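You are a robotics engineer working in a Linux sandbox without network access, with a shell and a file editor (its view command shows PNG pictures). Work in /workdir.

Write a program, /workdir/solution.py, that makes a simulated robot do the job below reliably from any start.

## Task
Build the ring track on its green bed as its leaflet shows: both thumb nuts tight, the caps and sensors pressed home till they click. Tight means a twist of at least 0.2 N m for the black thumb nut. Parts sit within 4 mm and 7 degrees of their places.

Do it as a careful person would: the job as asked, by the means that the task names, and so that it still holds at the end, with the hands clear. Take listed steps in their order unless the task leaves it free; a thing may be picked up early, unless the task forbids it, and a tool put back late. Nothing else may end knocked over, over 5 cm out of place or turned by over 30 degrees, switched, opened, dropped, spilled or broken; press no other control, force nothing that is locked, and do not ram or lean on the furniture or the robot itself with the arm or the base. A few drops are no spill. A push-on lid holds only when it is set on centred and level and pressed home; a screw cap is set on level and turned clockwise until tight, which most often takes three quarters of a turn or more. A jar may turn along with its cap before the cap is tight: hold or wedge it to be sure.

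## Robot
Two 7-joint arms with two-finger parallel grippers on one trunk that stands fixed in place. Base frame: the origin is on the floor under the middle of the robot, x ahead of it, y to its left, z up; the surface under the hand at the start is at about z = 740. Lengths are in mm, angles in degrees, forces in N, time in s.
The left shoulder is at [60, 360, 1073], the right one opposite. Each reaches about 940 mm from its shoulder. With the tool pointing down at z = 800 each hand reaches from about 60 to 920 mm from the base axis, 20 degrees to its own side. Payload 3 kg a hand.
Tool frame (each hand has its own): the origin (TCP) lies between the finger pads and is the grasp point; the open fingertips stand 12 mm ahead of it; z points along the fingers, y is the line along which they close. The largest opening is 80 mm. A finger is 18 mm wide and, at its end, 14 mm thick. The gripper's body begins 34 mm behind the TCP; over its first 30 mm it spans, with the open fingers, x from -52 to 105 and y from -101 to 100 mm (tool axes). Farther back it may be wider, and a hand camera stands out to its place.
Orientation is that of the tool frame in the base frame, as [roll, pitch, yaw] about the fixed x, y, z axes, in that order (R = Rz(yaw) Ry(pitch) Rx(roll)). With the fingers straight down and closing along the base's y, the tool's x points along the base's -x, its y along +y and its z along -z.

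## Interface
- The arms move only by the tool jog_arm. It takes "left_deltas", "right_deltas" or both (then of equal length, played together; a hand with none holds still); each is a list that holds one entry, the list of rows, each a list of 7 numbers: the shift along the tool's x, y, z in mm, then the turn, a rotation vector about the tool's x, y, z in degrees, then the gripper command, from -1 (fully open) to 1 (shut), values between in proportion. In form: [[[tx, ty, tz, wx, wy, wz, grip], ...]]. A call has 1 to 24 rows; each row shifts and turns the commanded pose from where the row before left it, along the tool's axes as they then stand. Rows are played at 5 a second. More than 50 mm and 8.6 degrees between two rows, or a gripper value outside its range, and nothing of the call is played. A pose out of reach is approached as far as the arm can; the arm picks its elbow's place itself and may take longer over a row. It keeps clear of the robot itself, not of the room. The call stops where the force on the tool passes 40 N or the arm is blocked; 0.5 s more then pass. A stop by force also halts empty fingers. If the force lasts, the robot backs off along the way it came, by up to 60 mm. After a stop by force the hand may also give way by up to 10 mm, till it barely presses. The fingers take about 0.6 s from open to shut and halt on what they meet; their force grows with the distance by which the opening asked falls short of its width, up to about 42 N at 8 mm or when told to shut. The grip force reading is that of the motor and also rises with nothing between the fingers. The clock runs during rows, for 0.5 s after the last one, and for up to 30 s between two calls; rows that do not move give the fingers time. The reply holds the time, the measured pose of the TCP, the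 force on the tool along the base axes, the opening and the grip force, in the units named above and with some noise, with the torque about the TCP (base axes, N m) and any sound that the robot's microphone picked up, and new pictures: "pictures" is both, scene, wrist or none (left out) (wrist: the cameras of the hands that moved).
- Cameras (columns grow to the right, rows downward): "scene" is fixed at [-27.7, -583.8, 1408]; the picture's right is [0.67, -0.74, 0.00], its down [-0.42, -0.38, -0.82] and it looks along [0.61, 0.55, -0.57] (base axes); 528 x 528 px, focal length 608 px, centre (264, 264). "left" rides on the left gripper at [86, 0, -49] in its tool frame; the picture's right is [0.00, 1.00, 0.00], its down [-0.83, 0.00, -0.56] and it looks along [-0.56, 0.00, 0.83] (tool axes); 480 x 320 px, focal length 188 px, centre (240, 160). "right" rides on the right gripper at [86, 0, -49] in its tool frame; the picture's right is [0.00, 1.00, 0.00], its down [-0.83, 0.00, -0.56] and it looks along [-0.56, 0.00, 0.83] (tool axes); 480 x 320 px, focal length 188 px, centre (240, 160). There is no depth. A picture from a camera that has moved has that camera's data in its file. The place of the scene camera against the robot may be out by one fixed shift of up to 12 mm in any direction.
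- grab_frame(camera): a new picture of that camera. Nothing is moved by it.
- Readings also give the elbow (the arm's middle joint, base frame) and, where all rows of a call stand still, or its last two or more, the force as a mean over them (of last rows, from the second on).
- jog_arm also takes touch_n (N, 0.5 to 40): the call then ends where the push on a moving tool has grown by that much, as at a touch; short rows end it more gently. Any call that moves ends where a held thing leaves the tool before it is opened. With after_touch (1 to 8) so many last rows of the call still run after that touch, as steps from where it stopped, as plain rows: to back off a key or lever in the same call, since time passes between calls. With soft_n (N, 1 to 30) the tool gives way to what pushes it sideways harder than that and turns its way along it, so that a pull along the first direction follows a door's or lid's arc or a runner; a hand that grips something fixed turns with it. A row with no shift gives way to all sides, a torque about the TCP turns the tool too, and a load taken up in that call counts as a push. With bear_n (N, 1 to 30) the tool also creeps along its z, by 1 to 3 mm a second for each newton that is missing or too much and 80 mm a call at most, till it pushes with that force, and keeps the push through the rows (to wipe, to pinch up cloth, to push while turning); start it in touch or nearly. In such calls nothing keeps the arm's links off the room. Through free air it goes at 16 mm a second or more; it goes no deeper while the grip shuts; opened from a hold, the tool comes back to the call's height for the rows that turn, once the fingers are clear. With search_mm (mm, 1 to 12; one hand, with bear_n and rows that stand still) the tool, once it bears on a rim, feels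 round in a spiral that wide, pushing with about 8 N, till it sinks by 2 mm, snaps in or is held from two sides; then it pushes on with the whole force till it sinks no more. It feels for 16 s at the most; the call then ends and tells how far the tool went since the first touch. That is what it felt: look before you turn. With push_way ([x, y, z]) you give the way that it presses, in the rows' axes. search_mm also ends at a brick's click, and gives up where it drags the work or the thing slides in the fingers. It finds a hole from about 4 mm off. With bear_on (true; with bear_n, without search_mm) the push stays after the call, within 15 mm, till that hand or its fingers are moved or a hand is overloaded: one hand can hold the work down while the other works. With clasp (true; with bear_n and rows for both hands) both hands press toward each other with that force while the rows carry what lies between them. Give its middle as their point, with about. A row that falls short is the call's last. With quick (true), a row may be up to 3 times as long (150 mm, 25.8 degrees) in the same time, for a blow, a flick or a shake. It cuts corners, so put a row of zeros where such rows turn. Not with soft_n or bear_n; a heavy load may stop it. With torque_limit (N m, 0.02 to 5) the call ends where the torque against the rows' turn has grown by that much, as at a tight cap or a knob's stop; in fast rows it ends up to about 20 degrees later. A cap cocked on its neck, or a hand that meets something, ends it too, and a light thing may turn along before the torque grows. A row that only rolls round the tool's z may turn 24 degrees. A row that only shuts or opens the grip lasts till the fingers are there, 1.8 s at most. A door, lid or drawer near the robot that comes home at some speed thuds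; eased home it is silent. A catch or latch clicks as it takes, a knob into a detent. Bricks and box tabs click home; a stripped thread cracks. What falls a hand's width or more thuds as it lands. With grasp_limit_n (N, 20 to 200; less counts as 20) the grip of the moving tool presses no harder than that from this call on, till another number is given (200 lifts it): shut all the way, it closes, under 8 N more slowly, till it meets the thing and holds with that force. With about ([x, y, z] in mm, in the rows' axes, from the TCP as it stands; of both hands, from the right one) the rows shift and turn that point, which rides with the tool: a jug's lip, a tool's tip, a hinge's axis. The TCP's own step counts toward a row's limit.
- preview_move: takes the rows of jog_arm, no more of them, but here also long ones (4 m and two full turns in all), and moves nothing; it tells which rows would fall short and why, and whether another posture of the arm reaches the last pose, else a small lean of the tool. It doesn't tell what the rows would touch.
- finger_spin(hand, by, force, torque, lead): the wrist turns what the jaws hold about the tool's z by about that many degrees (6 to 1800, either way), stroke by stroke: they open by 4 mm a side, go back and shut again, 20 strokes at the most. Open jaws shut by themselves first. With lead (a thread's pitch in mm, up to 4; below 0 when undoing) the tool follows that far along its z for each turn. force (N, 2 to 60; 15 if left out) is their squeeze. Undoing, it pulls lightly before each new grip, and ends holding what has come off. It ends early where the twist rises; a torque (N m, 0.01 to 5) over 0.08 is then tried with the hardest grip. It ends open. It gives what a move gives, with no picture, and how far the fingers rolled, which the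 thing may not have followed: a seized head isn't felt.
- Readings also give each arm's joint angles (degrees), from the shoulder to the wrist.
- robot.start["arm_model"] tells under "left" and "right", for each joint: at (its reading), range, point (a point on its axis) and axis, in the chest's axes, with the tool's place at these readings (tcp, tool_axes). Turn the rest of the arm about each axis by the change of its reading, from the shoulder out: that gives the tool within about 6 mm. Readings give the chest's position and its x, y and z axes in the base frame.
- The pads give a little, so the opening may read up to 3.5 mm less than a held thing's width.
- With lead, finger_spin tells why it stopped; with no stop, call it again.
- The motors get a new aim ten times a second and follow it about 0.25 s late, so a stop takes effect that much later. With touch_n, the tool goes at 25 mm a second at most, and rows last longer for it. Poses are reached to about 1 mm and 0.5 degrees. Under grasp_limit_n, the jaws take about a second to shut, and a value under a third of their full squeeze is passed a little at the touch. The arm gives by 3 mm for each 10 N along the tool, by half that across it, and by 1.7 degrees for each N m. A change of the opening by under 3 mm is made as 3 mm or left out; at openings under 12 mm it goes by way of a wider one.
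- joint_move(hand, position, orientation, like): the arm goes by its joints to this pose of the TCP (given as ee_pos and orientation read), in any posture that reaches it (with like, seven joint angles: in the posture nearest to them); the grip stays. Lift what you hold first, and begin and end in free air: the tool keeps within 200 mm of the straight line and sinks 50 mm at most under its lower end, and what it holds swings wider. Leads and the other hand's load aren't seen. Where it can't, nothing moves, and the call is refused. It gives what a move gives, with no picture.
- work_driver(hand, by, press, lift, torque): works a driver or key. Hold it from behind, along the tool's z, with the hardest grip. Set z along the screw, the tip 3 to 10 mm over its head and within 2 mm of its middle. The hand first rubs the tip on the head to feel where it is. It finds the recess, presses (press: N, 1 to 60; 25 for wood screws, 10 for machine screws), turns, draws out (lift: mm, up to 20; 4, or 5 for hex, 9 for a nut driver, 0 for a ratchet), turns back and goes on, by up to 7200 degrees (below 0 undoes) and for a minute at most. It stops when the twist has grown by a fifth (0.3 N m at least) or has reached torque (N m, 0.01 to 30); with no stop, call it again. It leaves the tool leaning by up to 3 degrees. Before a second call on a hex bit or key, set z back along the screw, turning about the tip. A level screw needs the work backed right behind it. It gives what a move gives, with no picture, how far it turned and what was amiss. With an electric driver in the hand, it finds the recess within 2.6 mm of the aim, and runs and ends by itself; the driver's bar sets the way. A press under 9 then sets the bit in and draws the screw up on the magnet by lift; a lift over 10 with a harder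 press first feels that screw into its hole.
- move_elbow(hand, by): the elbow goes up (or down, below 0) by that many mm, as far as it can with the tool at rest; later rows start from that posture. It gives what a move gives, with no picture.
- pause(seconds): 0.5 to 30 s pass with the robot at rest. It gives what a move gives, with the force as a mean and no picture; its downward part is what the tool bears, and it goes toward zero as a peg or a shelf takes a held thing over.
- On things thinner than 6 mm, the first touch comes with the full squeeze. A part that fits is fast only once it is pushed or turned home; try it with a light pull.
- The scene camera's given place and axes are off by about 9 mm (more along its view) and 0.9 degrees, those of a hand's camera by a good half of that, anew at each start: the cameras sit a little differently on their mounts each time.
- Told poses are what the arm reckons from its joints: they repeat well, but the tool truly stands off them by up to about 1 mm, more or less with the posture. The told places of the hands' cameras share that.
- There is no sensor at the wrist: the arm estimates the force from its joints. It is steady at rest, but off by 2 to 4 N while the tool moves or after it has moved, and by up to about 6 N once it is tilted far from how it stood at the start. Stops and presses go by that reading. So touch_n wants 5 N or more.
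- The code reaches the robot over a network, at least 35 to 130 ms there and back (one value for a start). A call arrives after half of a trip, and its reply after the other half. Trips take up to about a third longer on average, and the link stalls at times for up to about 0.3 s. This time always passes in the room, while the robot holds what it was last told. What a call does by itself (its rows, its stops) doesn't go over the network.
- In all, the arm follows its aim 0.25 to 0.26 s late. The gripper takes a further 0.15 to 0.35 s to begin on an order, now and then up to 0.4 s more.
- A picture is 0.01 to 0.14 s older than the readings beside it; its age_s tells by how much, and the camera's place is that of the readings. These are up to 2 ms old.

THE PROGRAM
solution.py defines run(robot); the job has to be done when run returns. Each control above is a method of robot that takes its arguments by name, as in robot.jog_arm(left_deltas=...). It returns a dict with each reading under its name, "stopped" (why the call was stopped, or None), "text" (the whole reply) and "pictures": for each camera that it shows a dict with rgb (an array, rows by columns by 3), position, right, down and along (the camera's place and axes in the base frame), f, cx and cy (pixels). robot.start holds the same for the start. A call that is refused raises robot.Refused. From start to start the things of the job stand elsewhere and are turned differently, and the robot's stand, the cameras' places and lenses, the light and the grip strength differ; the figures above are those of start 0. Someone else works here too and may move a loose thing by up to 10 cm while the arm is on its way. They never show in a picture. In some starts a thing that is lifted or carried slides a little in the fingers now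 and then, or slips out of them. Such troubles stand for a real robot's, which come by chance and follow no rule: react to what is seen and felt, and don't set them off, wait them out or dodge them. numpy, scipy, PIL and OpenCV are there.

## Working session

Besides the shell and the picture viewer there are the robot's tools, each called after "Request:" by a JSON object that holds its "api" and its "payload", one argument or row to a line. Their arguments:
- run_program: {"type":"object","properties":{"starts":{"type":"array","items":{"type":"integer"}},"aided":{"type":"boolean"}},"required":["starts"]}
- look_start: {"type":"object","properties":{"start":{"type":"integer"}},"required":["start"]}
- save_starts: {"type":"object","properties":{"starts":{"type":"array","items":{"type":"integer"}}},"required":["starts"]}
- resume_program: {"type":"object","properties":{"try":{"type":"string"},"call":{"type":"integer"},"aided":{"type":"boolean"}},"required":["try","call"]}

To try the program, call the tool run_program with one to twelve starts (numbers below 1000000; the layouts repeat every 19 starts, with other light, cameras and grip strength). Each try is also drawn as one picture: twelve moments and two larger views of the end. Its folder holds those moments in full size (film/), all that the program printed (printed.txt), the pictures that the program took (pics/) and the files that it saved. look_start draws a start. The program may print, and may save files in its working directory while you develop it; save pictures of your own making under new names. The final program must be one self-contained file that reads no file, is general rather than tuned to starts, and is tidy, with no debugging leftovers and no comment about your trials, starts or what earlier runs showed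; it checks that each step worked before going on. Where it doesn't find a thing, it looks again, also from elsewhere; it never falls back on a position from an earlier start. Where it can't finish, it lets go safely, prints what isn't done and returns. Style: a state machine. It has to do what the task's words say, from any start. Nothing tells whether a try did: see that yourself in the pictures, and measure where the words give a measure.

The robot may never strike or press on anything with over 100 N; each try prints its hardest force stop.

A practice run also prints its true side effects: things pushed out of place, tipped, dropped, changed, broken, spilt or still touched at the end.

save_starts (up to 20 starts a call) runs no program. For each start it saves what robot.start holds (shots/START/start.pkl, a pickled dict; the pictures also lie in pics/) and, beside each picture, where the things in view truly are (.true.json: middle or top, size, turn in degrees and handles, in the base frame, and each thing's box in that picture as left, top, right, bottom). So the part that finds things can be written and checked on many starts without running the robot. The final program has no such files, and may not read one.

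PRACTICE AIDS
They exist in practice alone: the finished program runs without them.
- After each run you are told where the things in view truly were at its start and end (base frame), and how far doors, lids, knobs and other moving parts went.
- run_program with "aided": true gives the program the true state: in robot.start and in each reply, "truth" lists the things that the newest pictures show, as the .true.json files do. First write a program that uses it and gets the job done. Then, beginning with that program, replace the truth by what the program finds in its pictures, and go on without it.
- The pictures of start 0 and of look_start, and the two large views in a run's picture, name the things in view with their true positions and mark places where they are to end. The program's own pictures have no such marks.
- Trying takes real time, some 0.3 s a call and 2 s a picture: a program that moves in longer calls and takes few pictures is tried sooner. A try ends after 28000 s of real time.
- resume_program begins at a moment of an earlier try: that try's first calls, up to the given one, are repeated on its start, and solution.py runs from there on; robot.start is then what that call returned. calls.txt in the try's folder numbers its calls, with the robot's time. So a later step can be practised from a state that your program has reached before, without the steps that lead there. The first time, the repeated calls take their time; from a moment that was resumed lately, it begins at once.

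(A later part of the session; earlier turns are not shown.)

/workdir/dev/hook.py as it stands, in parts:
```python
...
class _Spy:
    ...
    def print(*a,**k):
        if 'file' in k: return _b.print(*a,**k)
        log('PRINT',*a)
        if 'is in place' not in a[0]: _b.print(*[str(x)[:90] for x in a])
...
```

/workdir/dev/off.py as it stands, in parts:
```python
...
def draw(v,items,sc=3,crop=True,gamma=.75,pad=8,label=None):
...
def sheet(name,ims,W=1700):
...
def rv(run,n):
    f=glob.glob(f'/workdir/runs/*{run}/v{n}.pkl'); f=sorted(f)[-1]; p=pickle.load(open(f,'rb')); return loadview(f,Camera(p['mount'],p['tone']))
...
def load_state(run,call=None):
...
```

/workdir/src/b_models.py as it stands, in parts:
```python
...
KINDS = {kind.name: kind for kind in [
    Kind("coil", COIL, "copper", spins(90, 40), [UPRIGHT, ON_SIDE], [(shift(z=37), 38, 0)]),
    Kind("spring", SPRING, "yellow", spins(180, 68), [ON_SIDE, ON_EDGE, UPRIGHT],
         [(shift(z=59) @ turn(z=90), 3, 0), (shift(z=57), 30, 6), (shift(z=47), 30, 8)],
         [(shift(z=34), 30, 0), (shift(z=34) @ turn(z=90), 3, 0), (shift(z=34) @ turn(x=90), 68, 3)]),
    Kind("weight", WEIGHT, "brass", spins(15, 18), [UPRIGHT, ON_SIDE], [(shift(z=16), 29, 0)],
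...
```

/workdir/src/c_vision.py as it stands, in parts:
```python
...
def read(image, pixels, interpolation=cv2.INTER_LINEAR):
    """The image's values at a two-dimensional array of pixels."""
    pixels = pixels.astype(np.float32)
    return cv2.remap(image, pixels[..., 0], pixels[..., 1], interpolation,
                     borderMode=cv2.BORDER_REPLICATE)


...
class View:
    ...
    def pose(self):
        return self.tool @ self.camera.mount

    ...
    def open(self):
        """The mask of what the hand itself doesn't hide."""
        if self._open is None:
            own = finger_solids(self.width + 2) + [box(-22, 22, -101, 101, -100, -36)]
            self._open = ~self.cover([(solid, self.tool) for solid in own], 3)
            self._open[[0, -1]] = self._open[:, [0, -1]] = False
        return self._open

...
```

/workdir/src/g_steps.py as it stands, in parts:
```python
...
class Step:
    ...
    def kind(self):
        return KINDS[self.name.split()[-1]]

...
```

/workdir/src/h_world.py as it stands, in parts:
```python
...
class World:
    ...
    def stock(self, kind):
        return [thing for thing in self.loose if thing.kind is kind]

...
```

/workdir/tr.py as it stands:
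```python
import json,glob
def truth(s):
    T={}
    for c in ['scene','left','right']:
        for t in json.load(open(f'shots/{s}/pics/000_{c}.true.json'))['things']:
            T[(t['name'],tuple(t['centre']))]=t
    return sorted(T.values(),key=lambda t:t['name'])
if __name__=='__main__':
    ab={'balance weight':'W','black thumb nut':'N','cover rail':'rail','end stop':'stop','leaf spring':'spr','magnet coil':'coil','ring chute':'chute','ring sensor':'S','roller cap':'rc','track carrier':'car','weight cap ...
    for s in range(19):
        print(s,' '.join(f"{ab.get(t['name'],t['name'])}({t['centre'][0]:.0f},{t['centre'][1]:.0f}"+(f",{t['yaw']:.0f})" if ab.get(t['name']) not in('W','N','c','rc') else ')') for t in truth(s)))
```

Request:
{"api": "run_program", "payload": {
  "starts": [224,239],
  "aided": true
}}

```text
start 224: the program ran to its end; ended at 1255 s after 521 calls; force stops 0; side effects: none; picture: runs/065_start224/film.png
truly, at the start (base frame, mm): leaf spring middle [574.0, -186.0, 780.0], turned -90.0 degrees; leaf spring middle [622.0, -190.0, 780.0], turned -90.0 degrees; magnet coil middle [562.0, 8.0, 760.0], turned -167.0 degrees; balance weight middle [681.0, -290.0, 749.0], turned 84.0 degrees; balance weight middle [580.0, -257.0, 749.0], turned 117.0 degrees; track carrier middle [667.0, 156.0, 768.0], turned -164.0 degrees; ring chute middle [644.0, 233.0, 750.0], turned 0.0 degrees; cover rail middle [636.0, 300.0, 744.0], turned 4.0 degrees; end stop middle [502.0, -52.0, 747.0], turned 82.0 degrees; weight cap middle [518.0, -200.0, 746.0], turned -165.0 degrees; weight cap middle [534.0, -367.0, 746.0], turned 170.0 degrees; black thumb nut middle [559.0, -71.0, 749.0], turned -114.0 degrees; black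 thumb nut middle [740.0, -116.0, 749.0], turned 132.0 degrees; ring sensor middle [628.0, -368.0, 748.0], turned 10.0 degrees; ring sensor middle [503.0, -2.0, 748.0], turned 146.0 degrees; roller cap middle [579.0, -417.0, 746.0], turned -90.0 degrees
truly, at the end (base frame, mm): leaf spring middle [644.0, -63.0, 797.0], turned -90.0 degrees; leaf spring middle [644.0, 43.0, 797.0], turned -90.0 degrees; magnet coil middle [644.0, -10.0, 780.0], turned -90.0 degrees; balance weight middle [644.0, 84.0, 769.0], turned 133.0 degrees; balance weight middle [644.0, -104.0, 769.0], turned -7.0 degrees; track carrier middle [644.0, -18.0, 843.0], turned -90.0 degrees; ring chute middle [644.0, -20.0, 854.0], turned -90.0 degrees; cover rail middle [644.0, -11.0, 858.0], turned -90.0 degrees; end stop middle [643.0, -117.0, 860.0], turned 90.0 degrees; weight cap middle [644.0, 84.0, 786.0], turned -120.0 degrees; weight cap middle [644.0, -104.0, 786.0], turned -131.0 degrees; black thumb nut middle [654.0, 18.0, 871.0], turned -83.0 degrees; black thumb nut middle [654.0, -54.0, 871.0], turned 8.0 degrees; ring sensor middle [636.0, 68.0, 871.0], turned 154.0 degrees; ring sensor middle [635.0, -89.0, 871.0], turned -64.0 degrees; ring track leaflet middle [906.0, -10.0, 873.0], turned -90.0 degrees
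carry: the right arm fell short
carry: the right arm fell short
carry: the right arm fell short
carry: the right arm fell short
The ring track is built.

start 239: the program ran to its end; ended at 711 s after 406 calls; force stops 0; side effects: rt cap1 on the floor; picture: runs/065_start239/film.png
truly, at the start (base frame, mm): leaf spring middle [474.0, -36.0, 780.0], turned -90.0 degrees; leaf spring middle [522.0, -40.0, 780.0], turned -90.0 degrees; magnet coil middle [678.0, -108.0, 760.0], turned 174.0 degrees; balance weight middle [407.0, 95.0, 749.0], turned -143.0 degrees; balance weight middle [658.0, 79.0, 749.0], turned 180.0 degrees; track carrier middle [429.0, 275.0, 768.0], turned 178.0 degrees; ring chute middle [544.0, 383.0, 750.0], turned 0.0 degrees; cover rail middle [569.0, 446.0, 744.0], turned -1.0 degrees; end stop middle [376.0, 7.0, 747.0], turned -126.0 degrees; weight cap middle [611.0, -106.0, 746.0], turned -27.0 degrees; weight cap middle [431.0, -141.0, 746.0], turned -37.0 degrees; black thumb nut middle [494.0, 8.0, 749.0], turned 85.0 degrees; black thumb nut middle [356.0, -154.0, 749.0], turned -80.0 degrees; ring sensor middle [549.0, -239.0, 748.0], turned -127.0 degrees; ring sensor middle [683.0, -13.0, 748.0], turned 102.0 degrees; wire former middle [584.0, -326.0, 751.0], turned -90.0 degrees
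truly, at the end (base frame, mm): leaf spring middle [544.0, 87.0, 797.0], turned -90.0 degrees; leaf spring middle [544.0, 193.0, 797.0], turned -90.0 degrees; magnet coil middle [544.0, 140.0, 780.0], turned -90.0 degrees; balance weight middle [544.0, 46.0, 769.0], turned -169.0 degrees; balance weight middle [544.0, 234.0, 769.0], turned -85.0 degrees; track carrier middle [429.0, 275.0, 768.0], turned 178.0 degrees; ring chute middle [544.0, 383.0, 750.0], turned 0.0 degrees; cover rail middle [569.0, 446.0, 744.0], turned -1.0 degrees; end stop middle [376.0, 7.0, 747.0], turned -126.0 degrees; weight cap middle [544.0, 234.0, 786.0], turned -50.0 degrees; black thumb nut middle [425.0, 181.0, 749.0], turned 37.0 degrees; black thumb nut middle [356.0, -154.0, 749.0], turned -80.0 degrees; ring sensor middle [549.0, -239.0, 748.0], turned -127.0 degrees; ring sensor middle [683.0, -13.0, 748.0], turned 102.0 degrees; ring track leaflet middle [806.0, 140.0, 873.0], turned -90.0 degrees; roller cap middle [479.0, -267.0, 746.0], turned -90.0 degrees
carry: the right arm was stopped: stopped in row 10 (right hand): the held thing left the 
Giving up: too many tries to find the missing parts
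Not done: right cap, carrier, chute, rail, left nut, right nut, stop, left sensor, right s
```

```bash
cd /workdir && cp final_063.py solution.py; for d in runs/065_*; do echo $d; cat $d/printed.txt; grep -E "INJECT|sensor" $d/log.txt | grep -v "^   #" | cut -c1-150 | head -70; done
```

```text
runs/065_start224
carry: the right arm fell short
carry: the right arm fell short
carry: the right arm fell short
carry: the right arm fell short
The ring track is built.
found spring[177. -70.  40.] spring[180. -22.  40.] rail[-309.   -8.    4.] chute[-243.   -0.   10.] carrier[-166.   23.   27.] coil[-19. -83.  20.] s
INJECT flip [ 624.8 -368.   748.7] [ 1.   0.2 -0. ]
INJECT flip [505.6  -3.3 748.7] [-0.8  0.6 -0. ]
STATE choose left sensor call 378
plan sensor [  -6. -139.    8.] final right cost 15.1 leans 30 60 [-8.6  0.  24. ]  1s
STATE approach left sensor call 380
follow sensor 0.33 [ 0.   0.   1.6  1.1 -0.  -0. ]
STATE search left sensor call 383
follow sensor 0.13 [ 1.   1.2  0.1 -0.  -0.  -0. ]
found sensor[  -8. -141.    8.] tilt90 missing [] clutter 5s
STATE choose left sensor call 389
plan sensor [358. -19.   8.] final right cost 16.0 leans 30 60 [ 8.6 -0.  24. ]  0s
STATE approach left sensor call 391
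follow sensor 0.58 [ 0.  -2.2  1.6 -3.8  0.  -0. ]
follow sensor 0.60 [ 0.  -0.9 -0.1 -1.8  0.  -0. ]
follow sensor 0.66 [ 0.2  0.7 -0.1  4.2  0.  -0. ]
STATE choose left sensor call 397
plan sensor [358. -14.   8.] final right cost 16.7 leans 30 60 [ 8.6  0.  24. ]  0s
STATE approach left sensor call 399
follow sensor 0.68 [ 0.  -0.3  3.2  0.7 -0.  -0. ]
follow sensor 0.67 [ 0.1 -0.  -0.3  0.2 -0.  -0. ]
follow sensor 0.53 [ 0.1 -0.1  0.1 -0.4  0.   0. ]
STATE grasp left sensor call 405
STATE lift left sensor call 407
STATE carry left sensor call 408
STATE recover left sensor call 412
STATE carry left sensor call 414
STATE recover left sensor call 417
STATE carry left sensor call 419
STATE recover left sensor call 422
STATE carry left sensor call 424
STATE recover left sensor call 427
STATE carry left sensor call 429
STATE set_down left sensor call 431
STATE search left sensor call 435
follow sensor 0.00 [ 0.  0. -0.  0.  0. -0.]
found sensor[295. -19.   8.] tilt90 missing [] clutter 6s
STATE choose left sensor call 443
plan sensor [295. -19.   8.] final right cost 18.0 leans 30 60 [-8.6  0.  24. ]  0s
STATE approach left sensor call 445
follow sensor 0.65 [ 0.  -0.3  0.5 -1.4 -0.  -0. ]
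follow sensor 0.63 [ 0.  -0.  -0.1  0.  -0.   0. ]
follow sensor 0.32 [ 0.  -0.1  0.8 -0.2  0.  -0. ]
STATE grasp left sensor call 450
STATE lift left sensor call 452
STATE carry left sensor call 453
STATE insert left sensor call 456
STATE check left sensor call 464
refine sensor 0.90 [-0.1 -0.4  0.6  0.  -0.  -0. ]
PRINT The left sensor is in place.
STATE choose right sensor call 468
plan sensor [  -8. -141.    8.] ASIDE to [  -8.3 -145.7] right cost 8.7 leans 0 0 [-5.5 -0.  10. ]  6s
STATE approach right sensor call 472
follow sensor 0.68 [ 0.  -0.7  1.1  0.  -0.   0. ]
follow sensor 0.64 [ 0.  -0.1  0.  -0.4 -0.  -0. ]
follow sensor 0.40 [ 0.   0.  -0.1  0.   0.  -0. ]
STATE grasp right sensor call 477
STATE lift right sensor call 479
STATE carry right sensor call 480
STATE set_down right sensor call 482
STATE search right sensor call 486
follow sensor 0.23 [ 0.6  0.9  0.1 -0.  -0.4  0. ]
found sensor[  -1. -160.    8.] tilt90 missing [] clutter 5s
STATE choose right sensor call 492
plan sensor [  -1. -160.    8.] final right cost 16.3 leans 30 60 [-8.6 -0.  24. ]  0s
STATE approach right sensor call 494
follow sensor 0.64 [ 0.  -0.2  1.3  0.1 -0.   0. ]
follow sensor 0.63 [ 0.1 -0.1 -0.7 -0.4  0.   0. ]
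follow sensor 0.32 [ 0.1 -0.1  1.1 -0.1 -0.  -0. ]
STATE grasp right sensor call 499
runs/065_start239
carry: the right arm was stopped: stopped in row 10 (right hand): the held thing left the 
Giving up: too many tries to find the missing parts
Not done: right cap, carrier, chute, rail, left nut, right nut, stop, left sensor, right s
found spring[176. -71.  40.] spring[179. -22.  40.] rail[-306.   25.    4.] chute[-243.    0.   10.] carrier[-135. -115.   27.] coil[248. 132.  20.] s
INJECT flip [ 549.9 -235.6  749.3] [-0.6 -0.8 -0. ]
INJECT flip [683.1 -15.4 749.4] [-0.2  1.   0. ]
PRINT Not done: right cap, carrier, chute, rail, left nut, right nut, stop, left sensor, right sensor
```

```bash
cd /workdir && n=$(grep -n "held thing left" runs/065_start239/log.txt | head -1 | cut -d: -f1); sed -n "$((n-24)),$((n+30))p" runs/065_start239/log.txt | cut -c1-260; echo ......; n=$(grep -n "fell short" runs/065_start224/log.txt | head -1 | cut -d: -f1); sed -n "$((n-14)),$((n+42))p" runs/065_start224/log.txt | cut -c1-240; awk '$1>=405 && $1<=432' runs/065_start224/joints.txt
```

```text
refine cap 0.66 [ 0.2  0.2  0.7 -0.   0.1 -0. ]
PRINT The left cap is in place.
STATE choose right cap call 262
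   #263 jog l t438 [ 301.1  430.4 1030.5] F [ 0.7  0.6 -0.3] w 59.9
plan cap [ 228. -181.    6.] ASIDE to [295.3 -87. ] right cost 31.3 leans 30 45 [-0.  0. -4.]  6s
STATE approach right cap call 265
   #266 jog r t442 [362.8 -88.2 832.9] F [-1.1 -1.5 -1.3] w 31.5
   #267 jog r t444 [362.7 -88.4 833. ] F [-1.  -1.5 -1.4] w 31.5
   #268 jog r t444 [362.7 -88.4 833. ] F [-1.  -1.5 -1.4] w 31.5
   view 92
follow cap 0.62 [ 4.6 -3.9  0.  -0.  -0.  -0.9]
   #269 jog r t446 [366.6 -92.6 788.1] F [ 0.  -0.5 -1. ] w 31.5
   #270 jog r t447 [366.6 -92.6 788.3] F [ 0.1 -0.5 -1. ] w 31.5
   view 93
follow cap 0.54 [-0.1  0.1 -0.  -0.   0.  -0.9]
STATE grasp right cap call 270
   #271 jog r t450 [367.3 -92.2 758. ] F [1.  0.2 0. ] w 31.5 touch_n=10
   #272 jog r t451 [367.3 -92.2 758. ] F [ 1.2 -0.5  0.6] w 16.5
STATE lift right cap call 272
   #273 jog r t452 [366.8 -92.8 792.8] F [ 0.  -0.9 -1.3] w 16.5
STATE carry right cap call 273
   #274 jog r t453 [366.9 -92.8 792.7] F [ 0.1 -0.9 -1.3] w 16.5
   view 94
inhand 0.49 [ 0.5  0.1  0.9 -0.   0.   0. ] true [ 2. -0. 12.] tilt 0 err [ 3.  0. -2.]
   #275 jog r t456 [ 383.9 -105.1  793. ] F [-0.3 -0.8 -1.6] w 0.0 stopped in row 10 (right hand): the held thing left the tool
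PRINT carry: the right arm was stopped: stopped in row 10 (right hand): the held thing left the tool; the commanded pose is now the measured one
STATE recover right cap call 275
   #276 jog r t457 [ 383.9 -105.1  793. ] F [ 0.1 -1.1 -1.6] w 0.0 heard: thud, thud
   #277 jog r t458 [ 383.9 -105.1  793. ] F [ 0.1 -1.1 -1.5] w 19.9
   #278 jog r t459 [ 384.  -105.3  813. ] F [-0.9 -1.  -2. ] w 19.9
STATE search right cap call 278
   #279 jog r t464 [ 299.2 -230.5 1059.8] F [-0.7 -0.4 -0.9] w 19.9
   #280 joi r t466 [ 300.  -230.9 1059.4] F [-1.2 -2.2 -0.1] w 19.9 position=[299.2, -230.5, 1059.8] orientation=[179.9, 0.2, -180.0] like=[0, -50, 0, 160, 0, 70, 0]
   #281 jog r t469 [356.8 -45.3 922.6] F [-0.4  0.6 -1. ] w 80.0
   #282 jog r t470 [356.7 -45.4 922.6] F [-0.4  0.7 -0.9] w 80.0
   view 95
   #283 jog r t473 [ 299.5 -230.7 1060.1] F [-0.5  0.3 -1.8] w 80.0
   #284 joi r t474 [ 299.6 -230.5 1060. ] F [-0.6  0.2 -1.8] w 80.0 position=[299.5, -230.7, 1060.1] orientation=[-179.9, 0.0, 180.0] like=[0, -50, 0, 160, 0, 70, 0]
   #285 jog r t477 [ 357.2 -165.8  922.3] F [-1.8  0.1 -1.6] w 80.0
   #286 jog r t478 [ 357.1 -165.8  922.4] F [-1.8  0.1 -1.7] w 80.0
   view 96
   #287 jog r t479 [ 447.2 -105.4  921.6] F [-0.3 -0.9 -2.3] w 80.0
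   #288 jog r t480 [ 447.1 -105.4  921.6] F [-0.3 -0.8 -2.2] w 80.0
   view 97
follow cap 0.03 [ 6.7 -4.  -0.   0.  -0.1  0. ]
found nut[ -41. -119.    9.] tilt0 missing ['cap'] clutter 1s
STATE search right cap call 288
   #289 jog r t484 [ 300.  -430.2 1029. ] F [ 0.3 -0.3 -0.5] w 80.0
   #290 jog l t488 [650.6 222.  921.5] F [ 0.5  1.3 -0.3] w 79.8
   #291 jog l t489 [650.5 222.3 921.9] F [ 0.5  1.2 -0.2] w 79.8
   view 98
   #292 jog l t491 [620.6 371.5 922.2] F [-0.6  0.2 -1.7] w 79.8
   #293 jog l t492 [620.6 371.6 922.2] F [-0.3  0.7 -1.6] w 79.8
   view 99
   #294 jog l t494 [400.7 372.5 921.6] F [ 1.7  1.2 -0.3] w 79.8
......
follow sensor 0.67 [ 0.1 -0.  -0.3  0.2 -0.  -0. ]
follow sensor 0.53 [ 0.1 -0.1  0.1 -0.4  0.   0. ]
STATE grasp left sensor call 405
   #406 jog r t1036 [ 619.  -369.1  757. ] F [ 1.6 -0.2 -1.2] w 30.4 touch_n=10
   #407 jog r t1038 [ 619.  -369.1  757.1] F [ 1.6 -0.5 -0.8] w 14.5
STATE lift left sensor call 407
   #408 jog r t1039 [ 619.1 -368.7  792.1] F [ 2.6  0.7 -3. ] w 14.5
STATE carry left sensor call 408
   #409 jog r t1040 [ 619.1 -368.8  792.1] F [ 2.5  0.9 -3.3] w 14.5
   view 137
inhand 0.52 [ 0.1  0.2  0.3 -0.  -0.1  0. ] true [-3.  0. 12.] tilt 90 err [ 1. -0. -1.]
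   #410 jog r t1045 [561.1 -58.  906.4] F [ 0.7 -1.3 -1.7] w 14.5
   #411 jog r t1047 [576.  -28.9 906.1] F [ 1.1 -0.7 -1.1] w 14.5 right hand out of reach, approached as far as the arm can: row 4 (row 4: joint 5, 6 at its end (1 is at the shoulder); short by 14.0 mm and 7.0 degrees)
   #412 jog r t1048 [569.1 -40.8 903.5] F [ 1.3 -0.8 -1. ] w 14.5
PRINT carry: the right arm fell short
STATE recover left sensor call 412
   #413 jog r t1049 [569.1 -40.9 903.4] F [ 1.2 -0.6 -0.9] w 14.5
   #414 jog r t1050 [569.2 -40.3 923.9] F [ 1.  -0.3 -2.6] w 14.5
STATE carry left sensor call 414
   #415 jog r t1051 [569.2 -40.2 923.8] F [ 0.9 -0.4 -2.5] w 14.5
   view 138
inhand 0.78 [-0.3  0.   0.3  0.   0.   0. ] true [-3. -0. 12.] tilt 66 err [ 1.  0. -0.]
   #416 jog r t1054 [ 609.  -228.8  873.3] F [-0.3  0.  -1.7] w 14.5 right hand out of reach, approached as far as the arm can: row 12 (row 12: joint 6, 7 at its end (1 is at the shoulder); short by 4.0 mm and 2.0 degrees)
   #417 jog r t1055 [ 608.  -225.9  874.8] F [3.2 0.2 0.3] w 14.5
PRINT carry: the right arm fell short
STATE recover left sensor call 417
   #418 jog r t1056 [ 608.1 -225.9  874.9] F [3.2 0.5 0.6] w 14.5
   #419 jog r t1058 [ 608.1 -225.7  895. ] F [ 1.1  0.3 -0.9] w 14.5
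STATE carry left sensor call 419
   #420 jog r t1058 [ 608.  -225.7  894.9] F [ 1.   0.3 -0.9] w 14.5
   view 139
inhand 0.76 [-0.   0.   0.1 -0.  -0.1  0. ] true [-3. -0. 12.] tilt 63 err [ 1.  1. -0.]
   #421 jog r t1059 [ 607.5 -226.8  892.3] F [ 2.4  0.3 -2.6] w 14.5 right hand out of reach, approached as far as the arm can: row 1 (row 1: joint 6, 7 at its end (1 is at the shoulder); short by 8.0 mm and 5.0 degrees)
   #422 jog r t1060 [ 605.1 -219.9  898.9] F [ 0.9 -0.8 -1.4] w 14.5
PRINT carry: the right arm fell short
STATE recover left sensor call 422
   #423 jog r t1061 [ 605.1 -220.1  898.8] F [ 0.8 -0.4 -1.2] w 14.5
   #424 jog r t1062 [ 604.7 -219.5  918.5] F [ 2.1 -0.5 -1.6] w 14.5
STATE carry left sensor call 424
   #425 jog r t1063 [ 604.7 -219.5  918.3] F [ 2.5 -1.4 -0.9] w 14.5
   view 140
inhand 0.68 [-0.   0.1 -0.1 -0.  -0.1  0. ] true [-3.  0. 13.] tilt 64 err [ 1. -0. -1.]
   #426 jog r t1065 [ 607.8 -240.9  888.3] F [ 1.2 -1.  -1.1] w 14.5 right hand out of reach, approached as far as the arm can: row 3 (row 3: joint 6, 7 at its end (1 is at the shoulder); short by 4.0 mm and 1.0 degrees)
   #427 jog r t1066 [ 605.7 -238.   890.9] F [ 3.5 -1.5 -1.6] w 14.5
PRINT carry: the right arm fell short
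STATE recover left sensor call 427
   #428 jog r t1067 [ 605.7 -238.3  890.8] F [ 2.7 -1.1 -1.5] w 14.5
   #429 jog r t1068 [ 605.3 -238.   910. ] F [ 0.9 -0.6 -2.3] w 14.5
STATE carry left sensor call 429
   #430 jog r t1069 [ 605.3 -237.9  910. ] F [ 0.7 -0.6 -2.3] w 14.5
   view 141
inhand 0.67 [-0.1  0.   0.2 -0.   0.2 -0. ] true [-4.  0. 12.] tilt 69 err [ 1.  0. -0.]
   #431 jog r t1072 [ 616.2 -309.4  789.8] F [ 1.2  0.4 -2.7] w 14.5
STATE set_down left sensor call 431
   #432 jog r t1073 [ 616.1 -309.4  789.7] F [ 1.   0.5 -3. ] w 14.5
   view 142
inhand 0.59 [-0.1 -0.  -0.   0.   0.2 -0. ] true [-3.  0. 13.] tilt 90 err [ 0. -0. -1.]
405 0 617.9 -368.9 787.4 -179.9 30.1 -170.2 -27.8 37.3 30.3 136.8 25.5 -21.9 -43.8
406 0 619.0 -369.1 757.0 -179.8 30.1 -170.7 -27.0 42.9 29.1 134.4 24.0 -25.1 -43.8
407 0 619.0 -369.1 757.1 -179.8 30.1 -170.7 -27.0 42.9 29.1 134.4 24.0 -25.1 -43.7
408 0 619.1 -368.7 792.1 179.7 29.7 -171.0 -27.0 36.0 29.6 136.9 25.8 -20.5 -42.6
409 0 619.1 -368.8 792.1 179.7 29.7 -171.0 -27.1 36.0 29.6 136.9 25.8 -20.6 -42.6
410 0 561.1 -58.0 906.4 -140.6 6.3 -111.3 63.6 36.3 -18.3 104.0 129.6 -32.6 -154.6
411 0 576.0 -28.9 906.1 -136.2 -9.7 -97.6 79.9 51.3 -43.8 90.0 162.9 -32.7 -199.3
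412 0 569.1 -40.8 903.5 -136.5 -3.5 -101.2 81.9 48.7 -45.5 95.5 164.2 -28.3 -194.0
413 0 569.1 -40.9 903.4 -136.5 -3.5 -101.2 81.9 48.7 -45.5 95.5 164.2 -28.3 -194.0
414 0 569.2 -40.3 923.9 -136.5 -3.5 -101.2 80.2 45.1 -42.4 95.8 158.0 -30.5 -190.5
415 0 569.2 -40.2 923.8 -136.5 -3.5 -101.2 80.2 45.1 -42.5 95.8 158.0 -30.5 -190.5
416 0 609.0 -228.8 873.3 -158.1 0.7 -85.3 -13.6 36.4 42.0 108.9 121.4 -32.8 -208.6
417 0 608.0 -225.9 874.8 -156.3 0.3 -86.1 -10.6 34.1 39.2 111.2 119.0 -30.6 -203.4
418 0 608.1 -225.9 874.9 -156.3 0.3 -86.1 -10.7 34.1 39.2 111.2 119.0 -30.6 -203.5
419 0 608.1 -225.7 895.0 -156.3 0.4 -86.1 -13.7 33.3 42.7 110.2 121.6 -33.0 -206.8
420 0 608.0 -225.7 894.9 -156.3 0.3 -86.1 -13.7 33.3 42.7 110.2 121.6 -32.9 -206.8
421 0 607.5 -226.8 892.3 -156.8 0.3 -85.6 -14.2 33.9 43.1 109.9 121.8 -33.3 -208.0
422 0 605.1 -219.9 898.9 -153.1 0.4 -89.3 -7.3 29.2 37.0 114.4 116.7 -29.6 -194.7
423 0 605.1 -220.1 898.8 -153.2 0.5 -89.4 -7.3 29.2 37.0 114.4 116.7 -29.6 -194.7
424 0 604.7 -219.5 918.5 -153.2 0.5 -89.4 -10.6 28.3 40.7 113.1 120.1 -31.8 -199.0
425 0 604.7 -219.5 918.3 -153.2 0.5 -89.4 -10.6 28.3 40.6 113.1 120.0 -31.8 -199.0
426 0 607.8 -240.9 888.3 -158.2 7.0 -88.4 -25.0 37.0 51.5 110.4 123.3 -32.0 -209.7
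427 0 605.7 -238.0 890.9 -157.0 6.3 -88.8 -22.9 34.6 49.6 112.1 121.9 -30.5 -206.2
428 0 605.7 -238.3 890.8 -157.0 6.3 -88.8 -23.0 34.7 49.6 112.1 121.9 -30.5 -206.3
429 0 605.3 -238.0 910.0 -157.0 6.3 -88.8 -25.8 34.1 53.1 111.2 124.0 -32.9 -208.9
430 0 605.3 -237.9 910.0 -157.0 6.3 -88.8 -25.7 34.1 53.0 111.2 124.0 -32.9 -208.8
431 0 616.2 -309.4 789.8 -179.6 30.3 -179.9 25.9 35.7 -13.7 114.8 145.3 -1.4 -128.7
432 0 616.1 -309.4 789.7 -179.6 30.3 -179.8 26.0 35.7 -13.7 114.8 145.4 -1.4 -128.8
```

```bash
cd /workdir && cat src/e_arm.py; grep -n "def route" -A48 src/f_plan.py
```

```text
# ----------------------------------------------------------------------------------------------
# The arms
# ----------------------------------------------------------------------------------------------

DOWN = turn(y=180)
OPEN = 80.0
SHORT = "a pose is out of reach"
ELBOW_UP = [0, -50, 0, 160, 0, 70, 0]
STEP = 12


class Blocked(Exception):
    """A move through what was thought to be free air was stopped."""


class OutOfReach(Blocked):
    """The arm can't get to a pose."""


def lean_of(pose):
    """The rotation vector by which a tool leans away from pointing straight down."""
    return unit(np.cross(-UP, pose[:3, 2])) * angle_between(-UP, pose[:3, 2])


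class Arm:
    """One arm. aim is its commanded pose, and bed the bed's pose as this arm reckons it.

    felt_home tells that its part has clicked in or drawn tight; clicks counts the clicks heard
    while it moved, less the pops."""

    def __init__(self, robot, side):
        self.robot, self.side, self.reply = robot, side, robot.start
        model, picture = robot.start["arm_model"][side], robot.start["pictures"][side]
        self.shoulder = np.add(robot.start["chest position"], model["point"][0])
        self.outward = np.sign(self.shoulder[1])
        self.upper_arm, self.forearm = norm(np.diff(np.array(model["point"])[[0, 3, 4]], axis=0), axis=1)
        self.mid_roll = self.outward * np.mean(model["range"][6])
        self.free_roll = np.ptp(model["range"][6]) / 2
        camera = shift(*picture["position"])
        camera[:3, :3] = Rotation.from_matrix(
            np.transpose([picture["right"], picture["down"], picture["along"]])).as_matrix()
        self.camera = Camera(inv(self.pose) @ camera)
        self.aim, self.opening = self.pose, OPEN
        self.bed = None
        self.parked = self.felt_home = False
        self.clicks = 0
        self.out_of_reach = []

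    def note(self, reply):
        self.reply = reply
        for sound in re.findall("snap|click|pop", " ".join(re.findall("heard:.*", reply["text"]))):
            self.felt_home = sound != "pop"
            self.clicks += 1 if self.felt_home else -1

    def reading(self, name):
        return self.reply[f"{self.side}_{name}"]

    @property
    def pose(self):
        pose = shift(*self.reading("ee_pos"))
        pose[:3, :3] = Rotation.from_euler("xyz", self.reading("orientation"), True).as_matrix()
        return pose

    @property
    def width(self):
        return self.reading("grip_width")

    @property
    def holding(self):
        return self.opening == 0 and self.width > 1.5

    @property
    def twisted(self):
        return abs(self.reading("joint angles")[2]) > 33

    def wrist(self, pose):
        """Where the wrist is from the shoulder."""
        return carry(pose, (0, 0, -207)) - self.shoulder

    def roll(self, pose):
        """About how far the last joint stands from the middle of its range."""
        yaw = heading(-(turn(*-lean_of(pose)) @ pose)[:3, 0])
        return wrap(yaw - heading(self.wrist(pose)) - self.mid_roll)

    def strain(self, pose):
        """How awkward a pose is for this arm with its elbow up; infinite where it is out of reach."""
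        wrist, roll = self.wrist(pose), abs(self.roll(pose))
        outward = unit(wrist * (1, 1, 0))
        joint = wrist - 88 * carry(turn(*lean_of(pose)), outward)
        stretch = norm(joint)
        if (not 225 < stretch < 700 or roll > self.free_roll - 10
                or self.shoulder[2] + joint[2] < TABLE_Z + 115
                or any(np.less(gap(pose, other), (40, 25)).all() for other in self.out_of_reach)):
            return math.inf
        at_wrist = math.acos((self.forearm ** 2 + stretch ** 2 - self.upper_arm ** 2)
                             / (2 * self.forearm * stretch))
        ahead = math.atan2(pose[:3, 2] @ outward, -pose[2, 2])
        aside = abs(math.degrees(math.asin(pose[1, 2] * outward[0] - pose[0, 2] * outward[1])))
        bend = 78 + math.degrees(math.asin(joint[2] / stretch) - at_wrist - ahead)
        if bend < 0 and math.hypot(bend, aside) > 28:
            return math.inf
        return ((roll / 130) ** 4 + (max(stretch - 620, 280 - stretch, 0) / 40) ** 2
                + max(15 - bend, 0) * (aside + 10) / 300)

    def between(self, a, b, step, step_angle):
        """Poses from a to b that roll the way the last joint allows; level steps are thrice as long."""
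        start, end = ([*pose[:3, 3], *lean_of(pose),
                       self.roll(pose) + self.mid_roll + heading(self.wrist(pose))]
                      for pose in (a, b))
        change = np.subtract(end, start)
        length, angle = norm(change[:3] / (3, 3, 1)), norm(change[3:6]) + abs(change[6])
        count = max(length / step, angle / step_angle, 1)
        return [nudge(values[:6]) @ turn(z=values[6]) @ DOWN
                for values in np.linspace(start, end, math.ceil(count) + 1)[1:]]

    def path(self, corners, step=STEP, step_angle=8.4):
        """Poses through the corners, with a halt at each for the arm to catch up."""
        return [pose for a, b in zip(corners, corners[1:]) if not np.allclose(a, b, 0, 1e-4)
                for pose in self.between(a, b, step, step_angle) + [b] * 3][:-2]

    def rows(self, poses):
        steps = [inv(a) @ b for a, b in zip([self.aim] + poses, poses)]
        return [np.round([*step[:3, 3], *turn_of(step), 1 - 2 * self.opening / OPEN], 4).tolist()
                for step in steps]

    def jog(self, poses, pictures="none", **options):
        """Play one row for each pose. Returns why that was stopped, or None."""
        options[f"{self.side}_deltas"] = [self.rows(poses)]
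        self.note(self.robot.jog_arm(pictures=pictures, **options))
        miss = inv(poses[-1]) @ self.pose
        short = re.search(r"out of reach.*row (\d+)", self.reply["text"])
        if self.reply["stopped"] or "bear_n" in options:
            self.aim = self.pose
        elif np.less(gap(poses[-1], self.pose), (6, 3)).all():
            self.aim = poses[-1] @ nudge(0.2 * np.r_[miss[:3, 3], turn_of(miss)])
        elif short:
            self.aim = poses[int(short[1]) - 1]
            return SHORT
        else:
            self.aim = self.pose
        return self.reply["stopped"]

    def feel(self, corners, step=STEP, **options):
        """Go through the corners till something stops the hand, and tell what."""
        poses, self.parked = self.path([self.aim] + corners, step), False
        for first in range(0, len(poses), 24):
            stop = self.jog(poses[first:first + 24], **options)
            if stop == SHORT:
                self.out_of_reach.append(corners[-1])
                self.jog(self.path([self.aim, self.pose])[:24])
                raise OutOfReach(f"the {self.side} arm fell short")
            if stop:
                return stop
        return None

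    def move(self, *corners):
        stop = self.feel(list(corners))
        if stop:
            raise Blocked(f"the {self.side} arm was stopped: {stop}")
        if gap(self.pose, corners[-1])[0] > 2.5 and norm(self.reading("ft_force")) > 10:
            raise Blocked(f"the {self.side} arm bears on something")

    def reaches(self, corners):
        poses = self.path([self.aim] + corners, 2000, 90)
        rows = [row for row in self.rows(poses) if any(row[:6])]
        text = self.robot.preview_move(**{f"{self.side}_deltas": [rows[:24]]})["text"]
        return "fall short" not in text

    def unwind(self):
        """Go back to the posture with the elbow up, from which the arm drifts as it works."""
        with contextlib.suppress(self.robot.Refused):
            self.note(self.robot.joint_move(hand=self.side, position=self.reading("ee_pos"),
                                            orientation=self.reading("orientation"), like=ELBOW_UP))
            self.aim = self.pose

    def open(self, width):
        self.opening = min(width, OPEN)
        self.jog([self.aim] * 2)

    def look(self):
        self.jog([self.aim], pictures="wrist")
        return View(self.reply["pictures"][self.side], self.camera, self.pose, self.width)

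    def bear(self, force, way, rows=6, along=(0, 0, 0), **options):
        """Creep that way (base axes) till the hand pushes with the force, and go along so far."""
        poses = [shift(*by) @ self.aim for by in np.linspace((0, 0, 0), along, rows)]
        return self.jog(poses, bear_n=force, **options, push_way=(self.aim[:3, :3].T @ way).tolist())

    def spin(self, **options):
        """Spin what is between the fingers, and tell why that ended early, if it did."""
        self.note(self.robot.finger_spin(hand=self.side, **options))
        stop = self.reply["stopped"] or ""
        self.aim, self.opening = self.pose, 0 if "still held" in stop else self.width
        return stop


61:    def route(self, arm, start, goal, solids):
62-        """Corners of a low, clear way for a hand made of these solids, or None."""
63-        middle = (start[:3, 3] + goal[:3, 3]) / 2
64-        front = carry(arm.bed, (np.clip(carry(inv(arm.bed), middle)[0], -170, 400), -130, 0))
65-        best = (0.0, None)
66-        for height in self.table + np.array([40, 55, 70, 90, 110, 130, 150, 170, 190, 215, 240]):
67-            first, last = (shift(z=max(height - pose[2, 3], 0)) @ pose for pose in (start, goal))
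68-            wanted = max(min(self.clearance(solids, pose, 13) for pose in (first, last)) - 1, 4)
69-            ways = [[shift(*(point - pose[:3, 3])[:2], max(first[2, 3], last[2, 3]) - pose[2, 3]) @ pose]
70-                    for point in (middle, front) for pose in (first, last)]
71-            for via in [[]] + ways:
72-                least = wanted
73-                for pose in arm.path([first, *via, last], 7, 10):
74-                    least = self.clearance(solids, pose, least)
75-                    if least <= best[0]:
76-                        break
77-                if least > best[0]:
78-                    best = (least, [first, *via, last, goal])
79-                if best[0] >= wanted:
80-                    return best[1]
81-        return best[1]
82-
83-
84-@dataclass
85-class Plan:
86-    """A way to take a thing and put it somewhere.
87-
88-    twin says how the thing's frame is taken, and grip is the tool's pose in that frame; the open
89-    fingers come down turned from it by skew. goal is where that frame goes in the bed's, from the
90-    side that way points to. A plan that drags only rests the fingertips on the thing."""
91-    cost: float
92-    thing: Thing
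93-    grip: np.ndarray
94-    width: float
95-    skew: float
96-    arm: Arm = None
97-    twin: np.ndarray = None
98-    opening: float = None
99-    goal: np.ndarray = None
100-    way: np.ndarray = None
101-    drags: bool = False
102-
103-    def __post_init__(self):
104-        self.first_grip = self.grip
105-
106-    @property
107-    def edge_on(self):
108-        """Whether the thing is a plate held by its faces, of which the camera sees only the edge."""
109-        return self.width < 6
```

View /workdir/runs/065_start239/film.png

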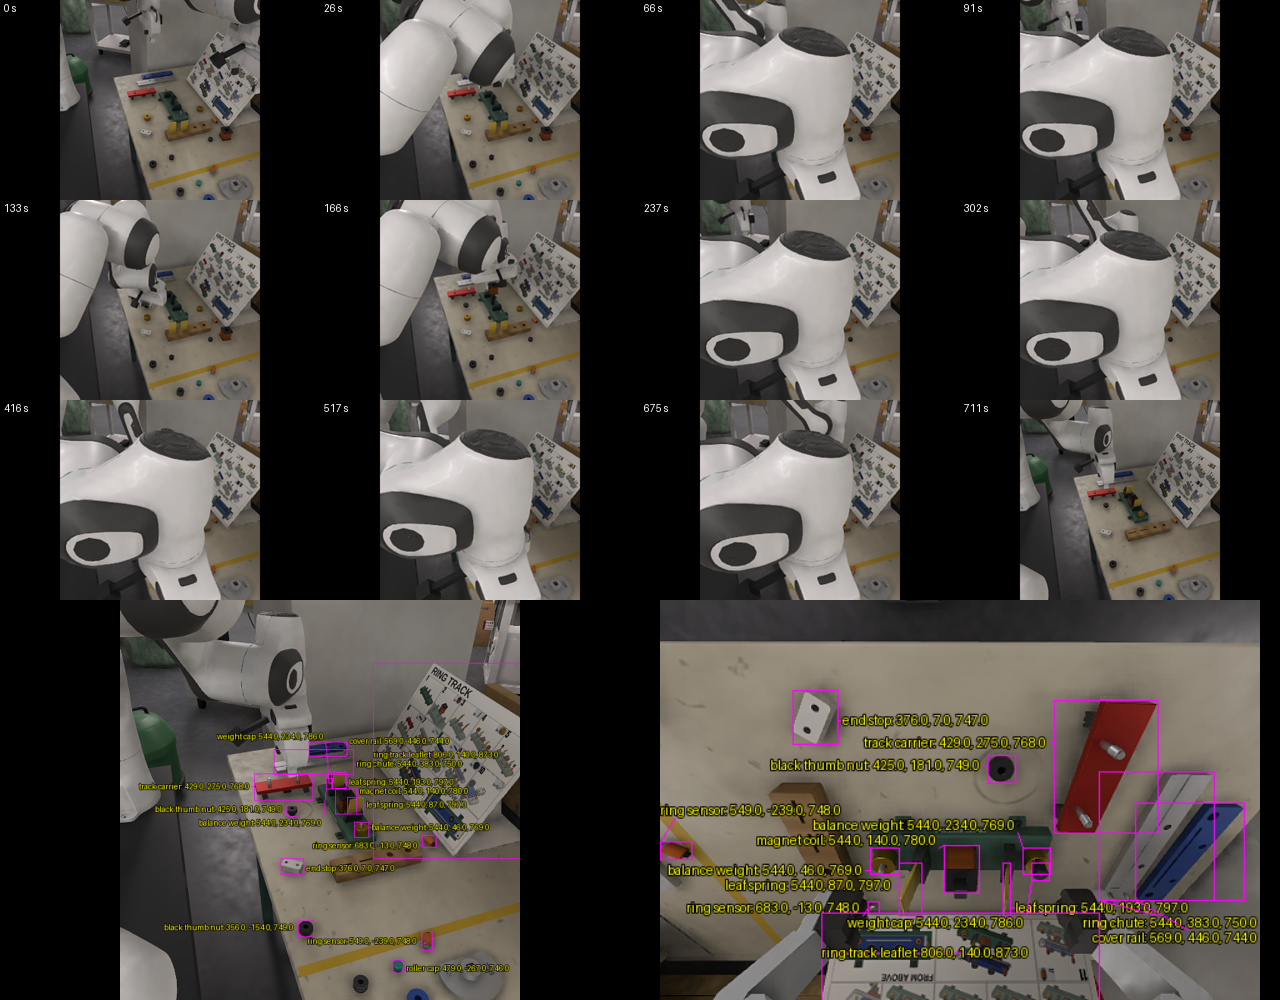

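```bash
cd /workdir && grep -n -E "cap|PRINT" runs/065_start239/log.txt | grep -v "^[0-9]*:   #" | cut -c1-420 | head -70; python - <<'E'
exec(open('/workdir/dev/off.py').read())
run='065_start239'
w=load_state(run,262)[0]
for t in w.stock(KINDS['cap']): print(t.middle,t.pose[:3,2],t.strayed)
ims=[]
for n in (92,93,94):
    v=rv(run,n); print(n,[t for t in v.truth or [] if 'weight cap' in t['name']])
    t=w.stock(KINDS['cap'])[0]
    ims.append(draw(v,[(t.kind.shape,t.pose)],5,pad=30) if n<94 else draw(v,[],2))
sheet('cap239',ims)
E
```

```text
87:found spring[176. -71.  40.] spring[179. -22.  40.] rail[-306.   25.    4.] chute[-243.    0.   10.] carrier[-135. -115.   27.] coil[248. 132.  20.] stop[ 133. -168.    7.] nut[132. -50.   9.] weight[ 61. 114.   9.] nut[ 293. -188.    9.] weight[  45. -137.    9.] sensor[378.   3.   8.] cap[246.  67.   6.] cap[ 281. -113.    6.] sensor[153. 138.   8.] missing [] clutter 6s
177:PRINT The coil is in place.
253:PRINT The left spring is in place.
307:PRINT The right spring is in place.
355:PRINT The left weight is in place.
404:PRINT The right weight is in place.
405:STATE choose left cap call 216
406:plan cap [ 281. -113.    6.] final left cost 3.1 leans 0 0 [ 0.   0.  13.5]  1s
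407:STATE approach left cap call 218
412:follow cap 0.68 [ 0.4  0.   0.   0.   0.  -0.8]
416:follow cap -0.03 [-0.   0.  -0.   0.   0.  -0.7]
417:STATE search left cap call 223
427:follow cap 0.08 [ 8.2 -4.4 -0.1  0.1  0.9 -0. ]
428:found cap[ 230. -180.    6.] tilt0 missing [] clutter 1s
429:STATE choose left cap call 229
430:plan cap [ 230. -180.    6.] final left cost 3.2 leans 0 0 [-0.   0.  13.5]  1s
431:STATE approach left cap call 231
436:follow cap 0.70 [-0.  -0.1  0.   0.   0.   0.3]
440:follow cap 0.68 [0.  0.1 0.  0.  0.  0.3]
441:STATE choose left cap call 236
442:plan cap [246.  67.   6.] final left cost 3.5 leans 0 0 [-0.  -0.  13.5]  0s
443:STATE approach left cap call 238
448:follow cap 0.64 [ 0.3  0.3 -0.   0.  -0.  -0.5]
452:follow cap 0.64 [-0.1 -0.4 -0.   0.  -0.   1.4]
453:STATE grasp left cap call 243
456:STATE lift left cap call 245
458:STATE carry left cap call 246
464:STATE insert left cap call 249
480:STATE check left cap call 258
487:refine cap 0.66 [ 0.2  0.2  0.7 -0.   0.1 -0. ]
488:PRINT The left cap is in place.
489:STATE choose right cap call 262
491:plan cap [ 228. -181.    6.] ASIDE to [295.3 -87. ] right cost 31.3 leans 30 45 [-0.  0. -4.]  6s
492:STATE approach right cap call 265
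497:follow cap 0.62 [ 4.6 -3.9  0.  -0.  -0.  -0.9]
501:follow cap 0.54 [-0.1  0.1 -0.  -0.   0.  -0.9]
502:STATE grasp right cap call 270
505:STATE lift right cap call 272
507:STATE carry right cap call 273
512:PRINT carry: the right arm was stopped: stopped in row 10 (right hand): the held thing left the tool; the commanded pose is now the measured one
513:STATE recover right cap call 275
517:STATE search right cap call 278
531:follow cap 0.03 [ 6.7 -4.  -0.   0.  -0.1  0. ]
532:found nut[ -41. -119.    9.] tilt0 missing ['cap'] clutter 1s
533:STATE search right cap call 288
572:follow cap 0.06 [-5.3 -4.6 -0.   0.  -0.  -0. ]
573:found nut[ -41. -119.    9.] tilt0 missing ['cap'] clutter 3s
574:STATE choose right cap call 316
575:STATE search right cap call 316
608:follow cap 0.07 [ 3.1 -3.3  0.  -0.  -0.4  0. ]
609:found nut[ -41. -119.    9.] tilt0 missing ['cap'] clutter 4s
610:STATE choose right cap call 338
611:STATE search right cap call 338
644:follow cap 0.06 [-3.8 -5.2 -0.1  0.   0.5 -0. ]
645:found nut[ -41. -119.    9.] tilt0 missing ['cap'] clutter 3s
646:STATE choose right cap call 360
647:STATE search right cap call 360
680:follow cap 0.13 [-2.4 -6.3 -0.1  0.   0.4  0. ]
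681:found nut[ -41. -119.    9.] tilt0 missing ['cap'] clutter 6s
682:STATE choose right cap call 382
683:STATE search right cap call 382
716:follow cap 0.09 [-3.9 -5.3 -0.1  0.  -0.  -0. ]
717:found nut[ -41. -119.    9.] tilt0 missing ['cap'] clutter 3s
718:STATE choose right cap call 404
719:STATE search right cap call 404
720:PRINT Giving up: too many tries to find the missing parts
721:STATE finish right cap call 404
725:PRINT Not done: right cap, carrier, chute, rail, left nut, right nut, stop, left sensor, right sensor
[363.35 -88.51 747.63] [-0.  0. -1.] False
92 [{'name': 'weight cap', 'centre': [544.0, 234.0, 786.0], 'size': [18.0, 18.0, 13.0], 'yaw': -50.0, 'tilt': 0, 'foot_top_z': [779.0, 792.0]}, {'name': 'weight cap', 'centre': [365.0, -90.0, 746.0], 'size': [18.0, 18.0, 13.0], 'yaw': -44.0, 'tilt': 0, 'foot_top_z': [740.0, 753.0]}]
93 [{'name': 'weight cap', 'centre': [544.0, 234.0, 786.0], 'size': [18.0, 18.0, 13.0], 'yaw': -50.0, 'tilt': 0, 'foot_top_z': [779.0, 792.0]}, {'name': 'weight cap', 'centre': [365.0, -90.0, 746.0], 'size': [18.0, 18.0, 13.0], 'yaw': -44.0, 'tilt': 0, 'foot_top_z': [740.0, 753.0]}]
94 [{'name': 'weight cap', 'centre': [544.0, 234.0, 786.0], 'size': [18.0, 18.0, 13.0], 'yaw': -50.0, 'tilt': 0, 'foot_top_z': [779.0, 792.0]}, {'name': 'weight cap', 'centre': [364.0, -90.0, 781.0], 'size': [18.0, 18.0, 13.0], 'yaw': -44.0, 'tilt': 0, 'foot_top_z': [775.0, 788.0]}]
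```

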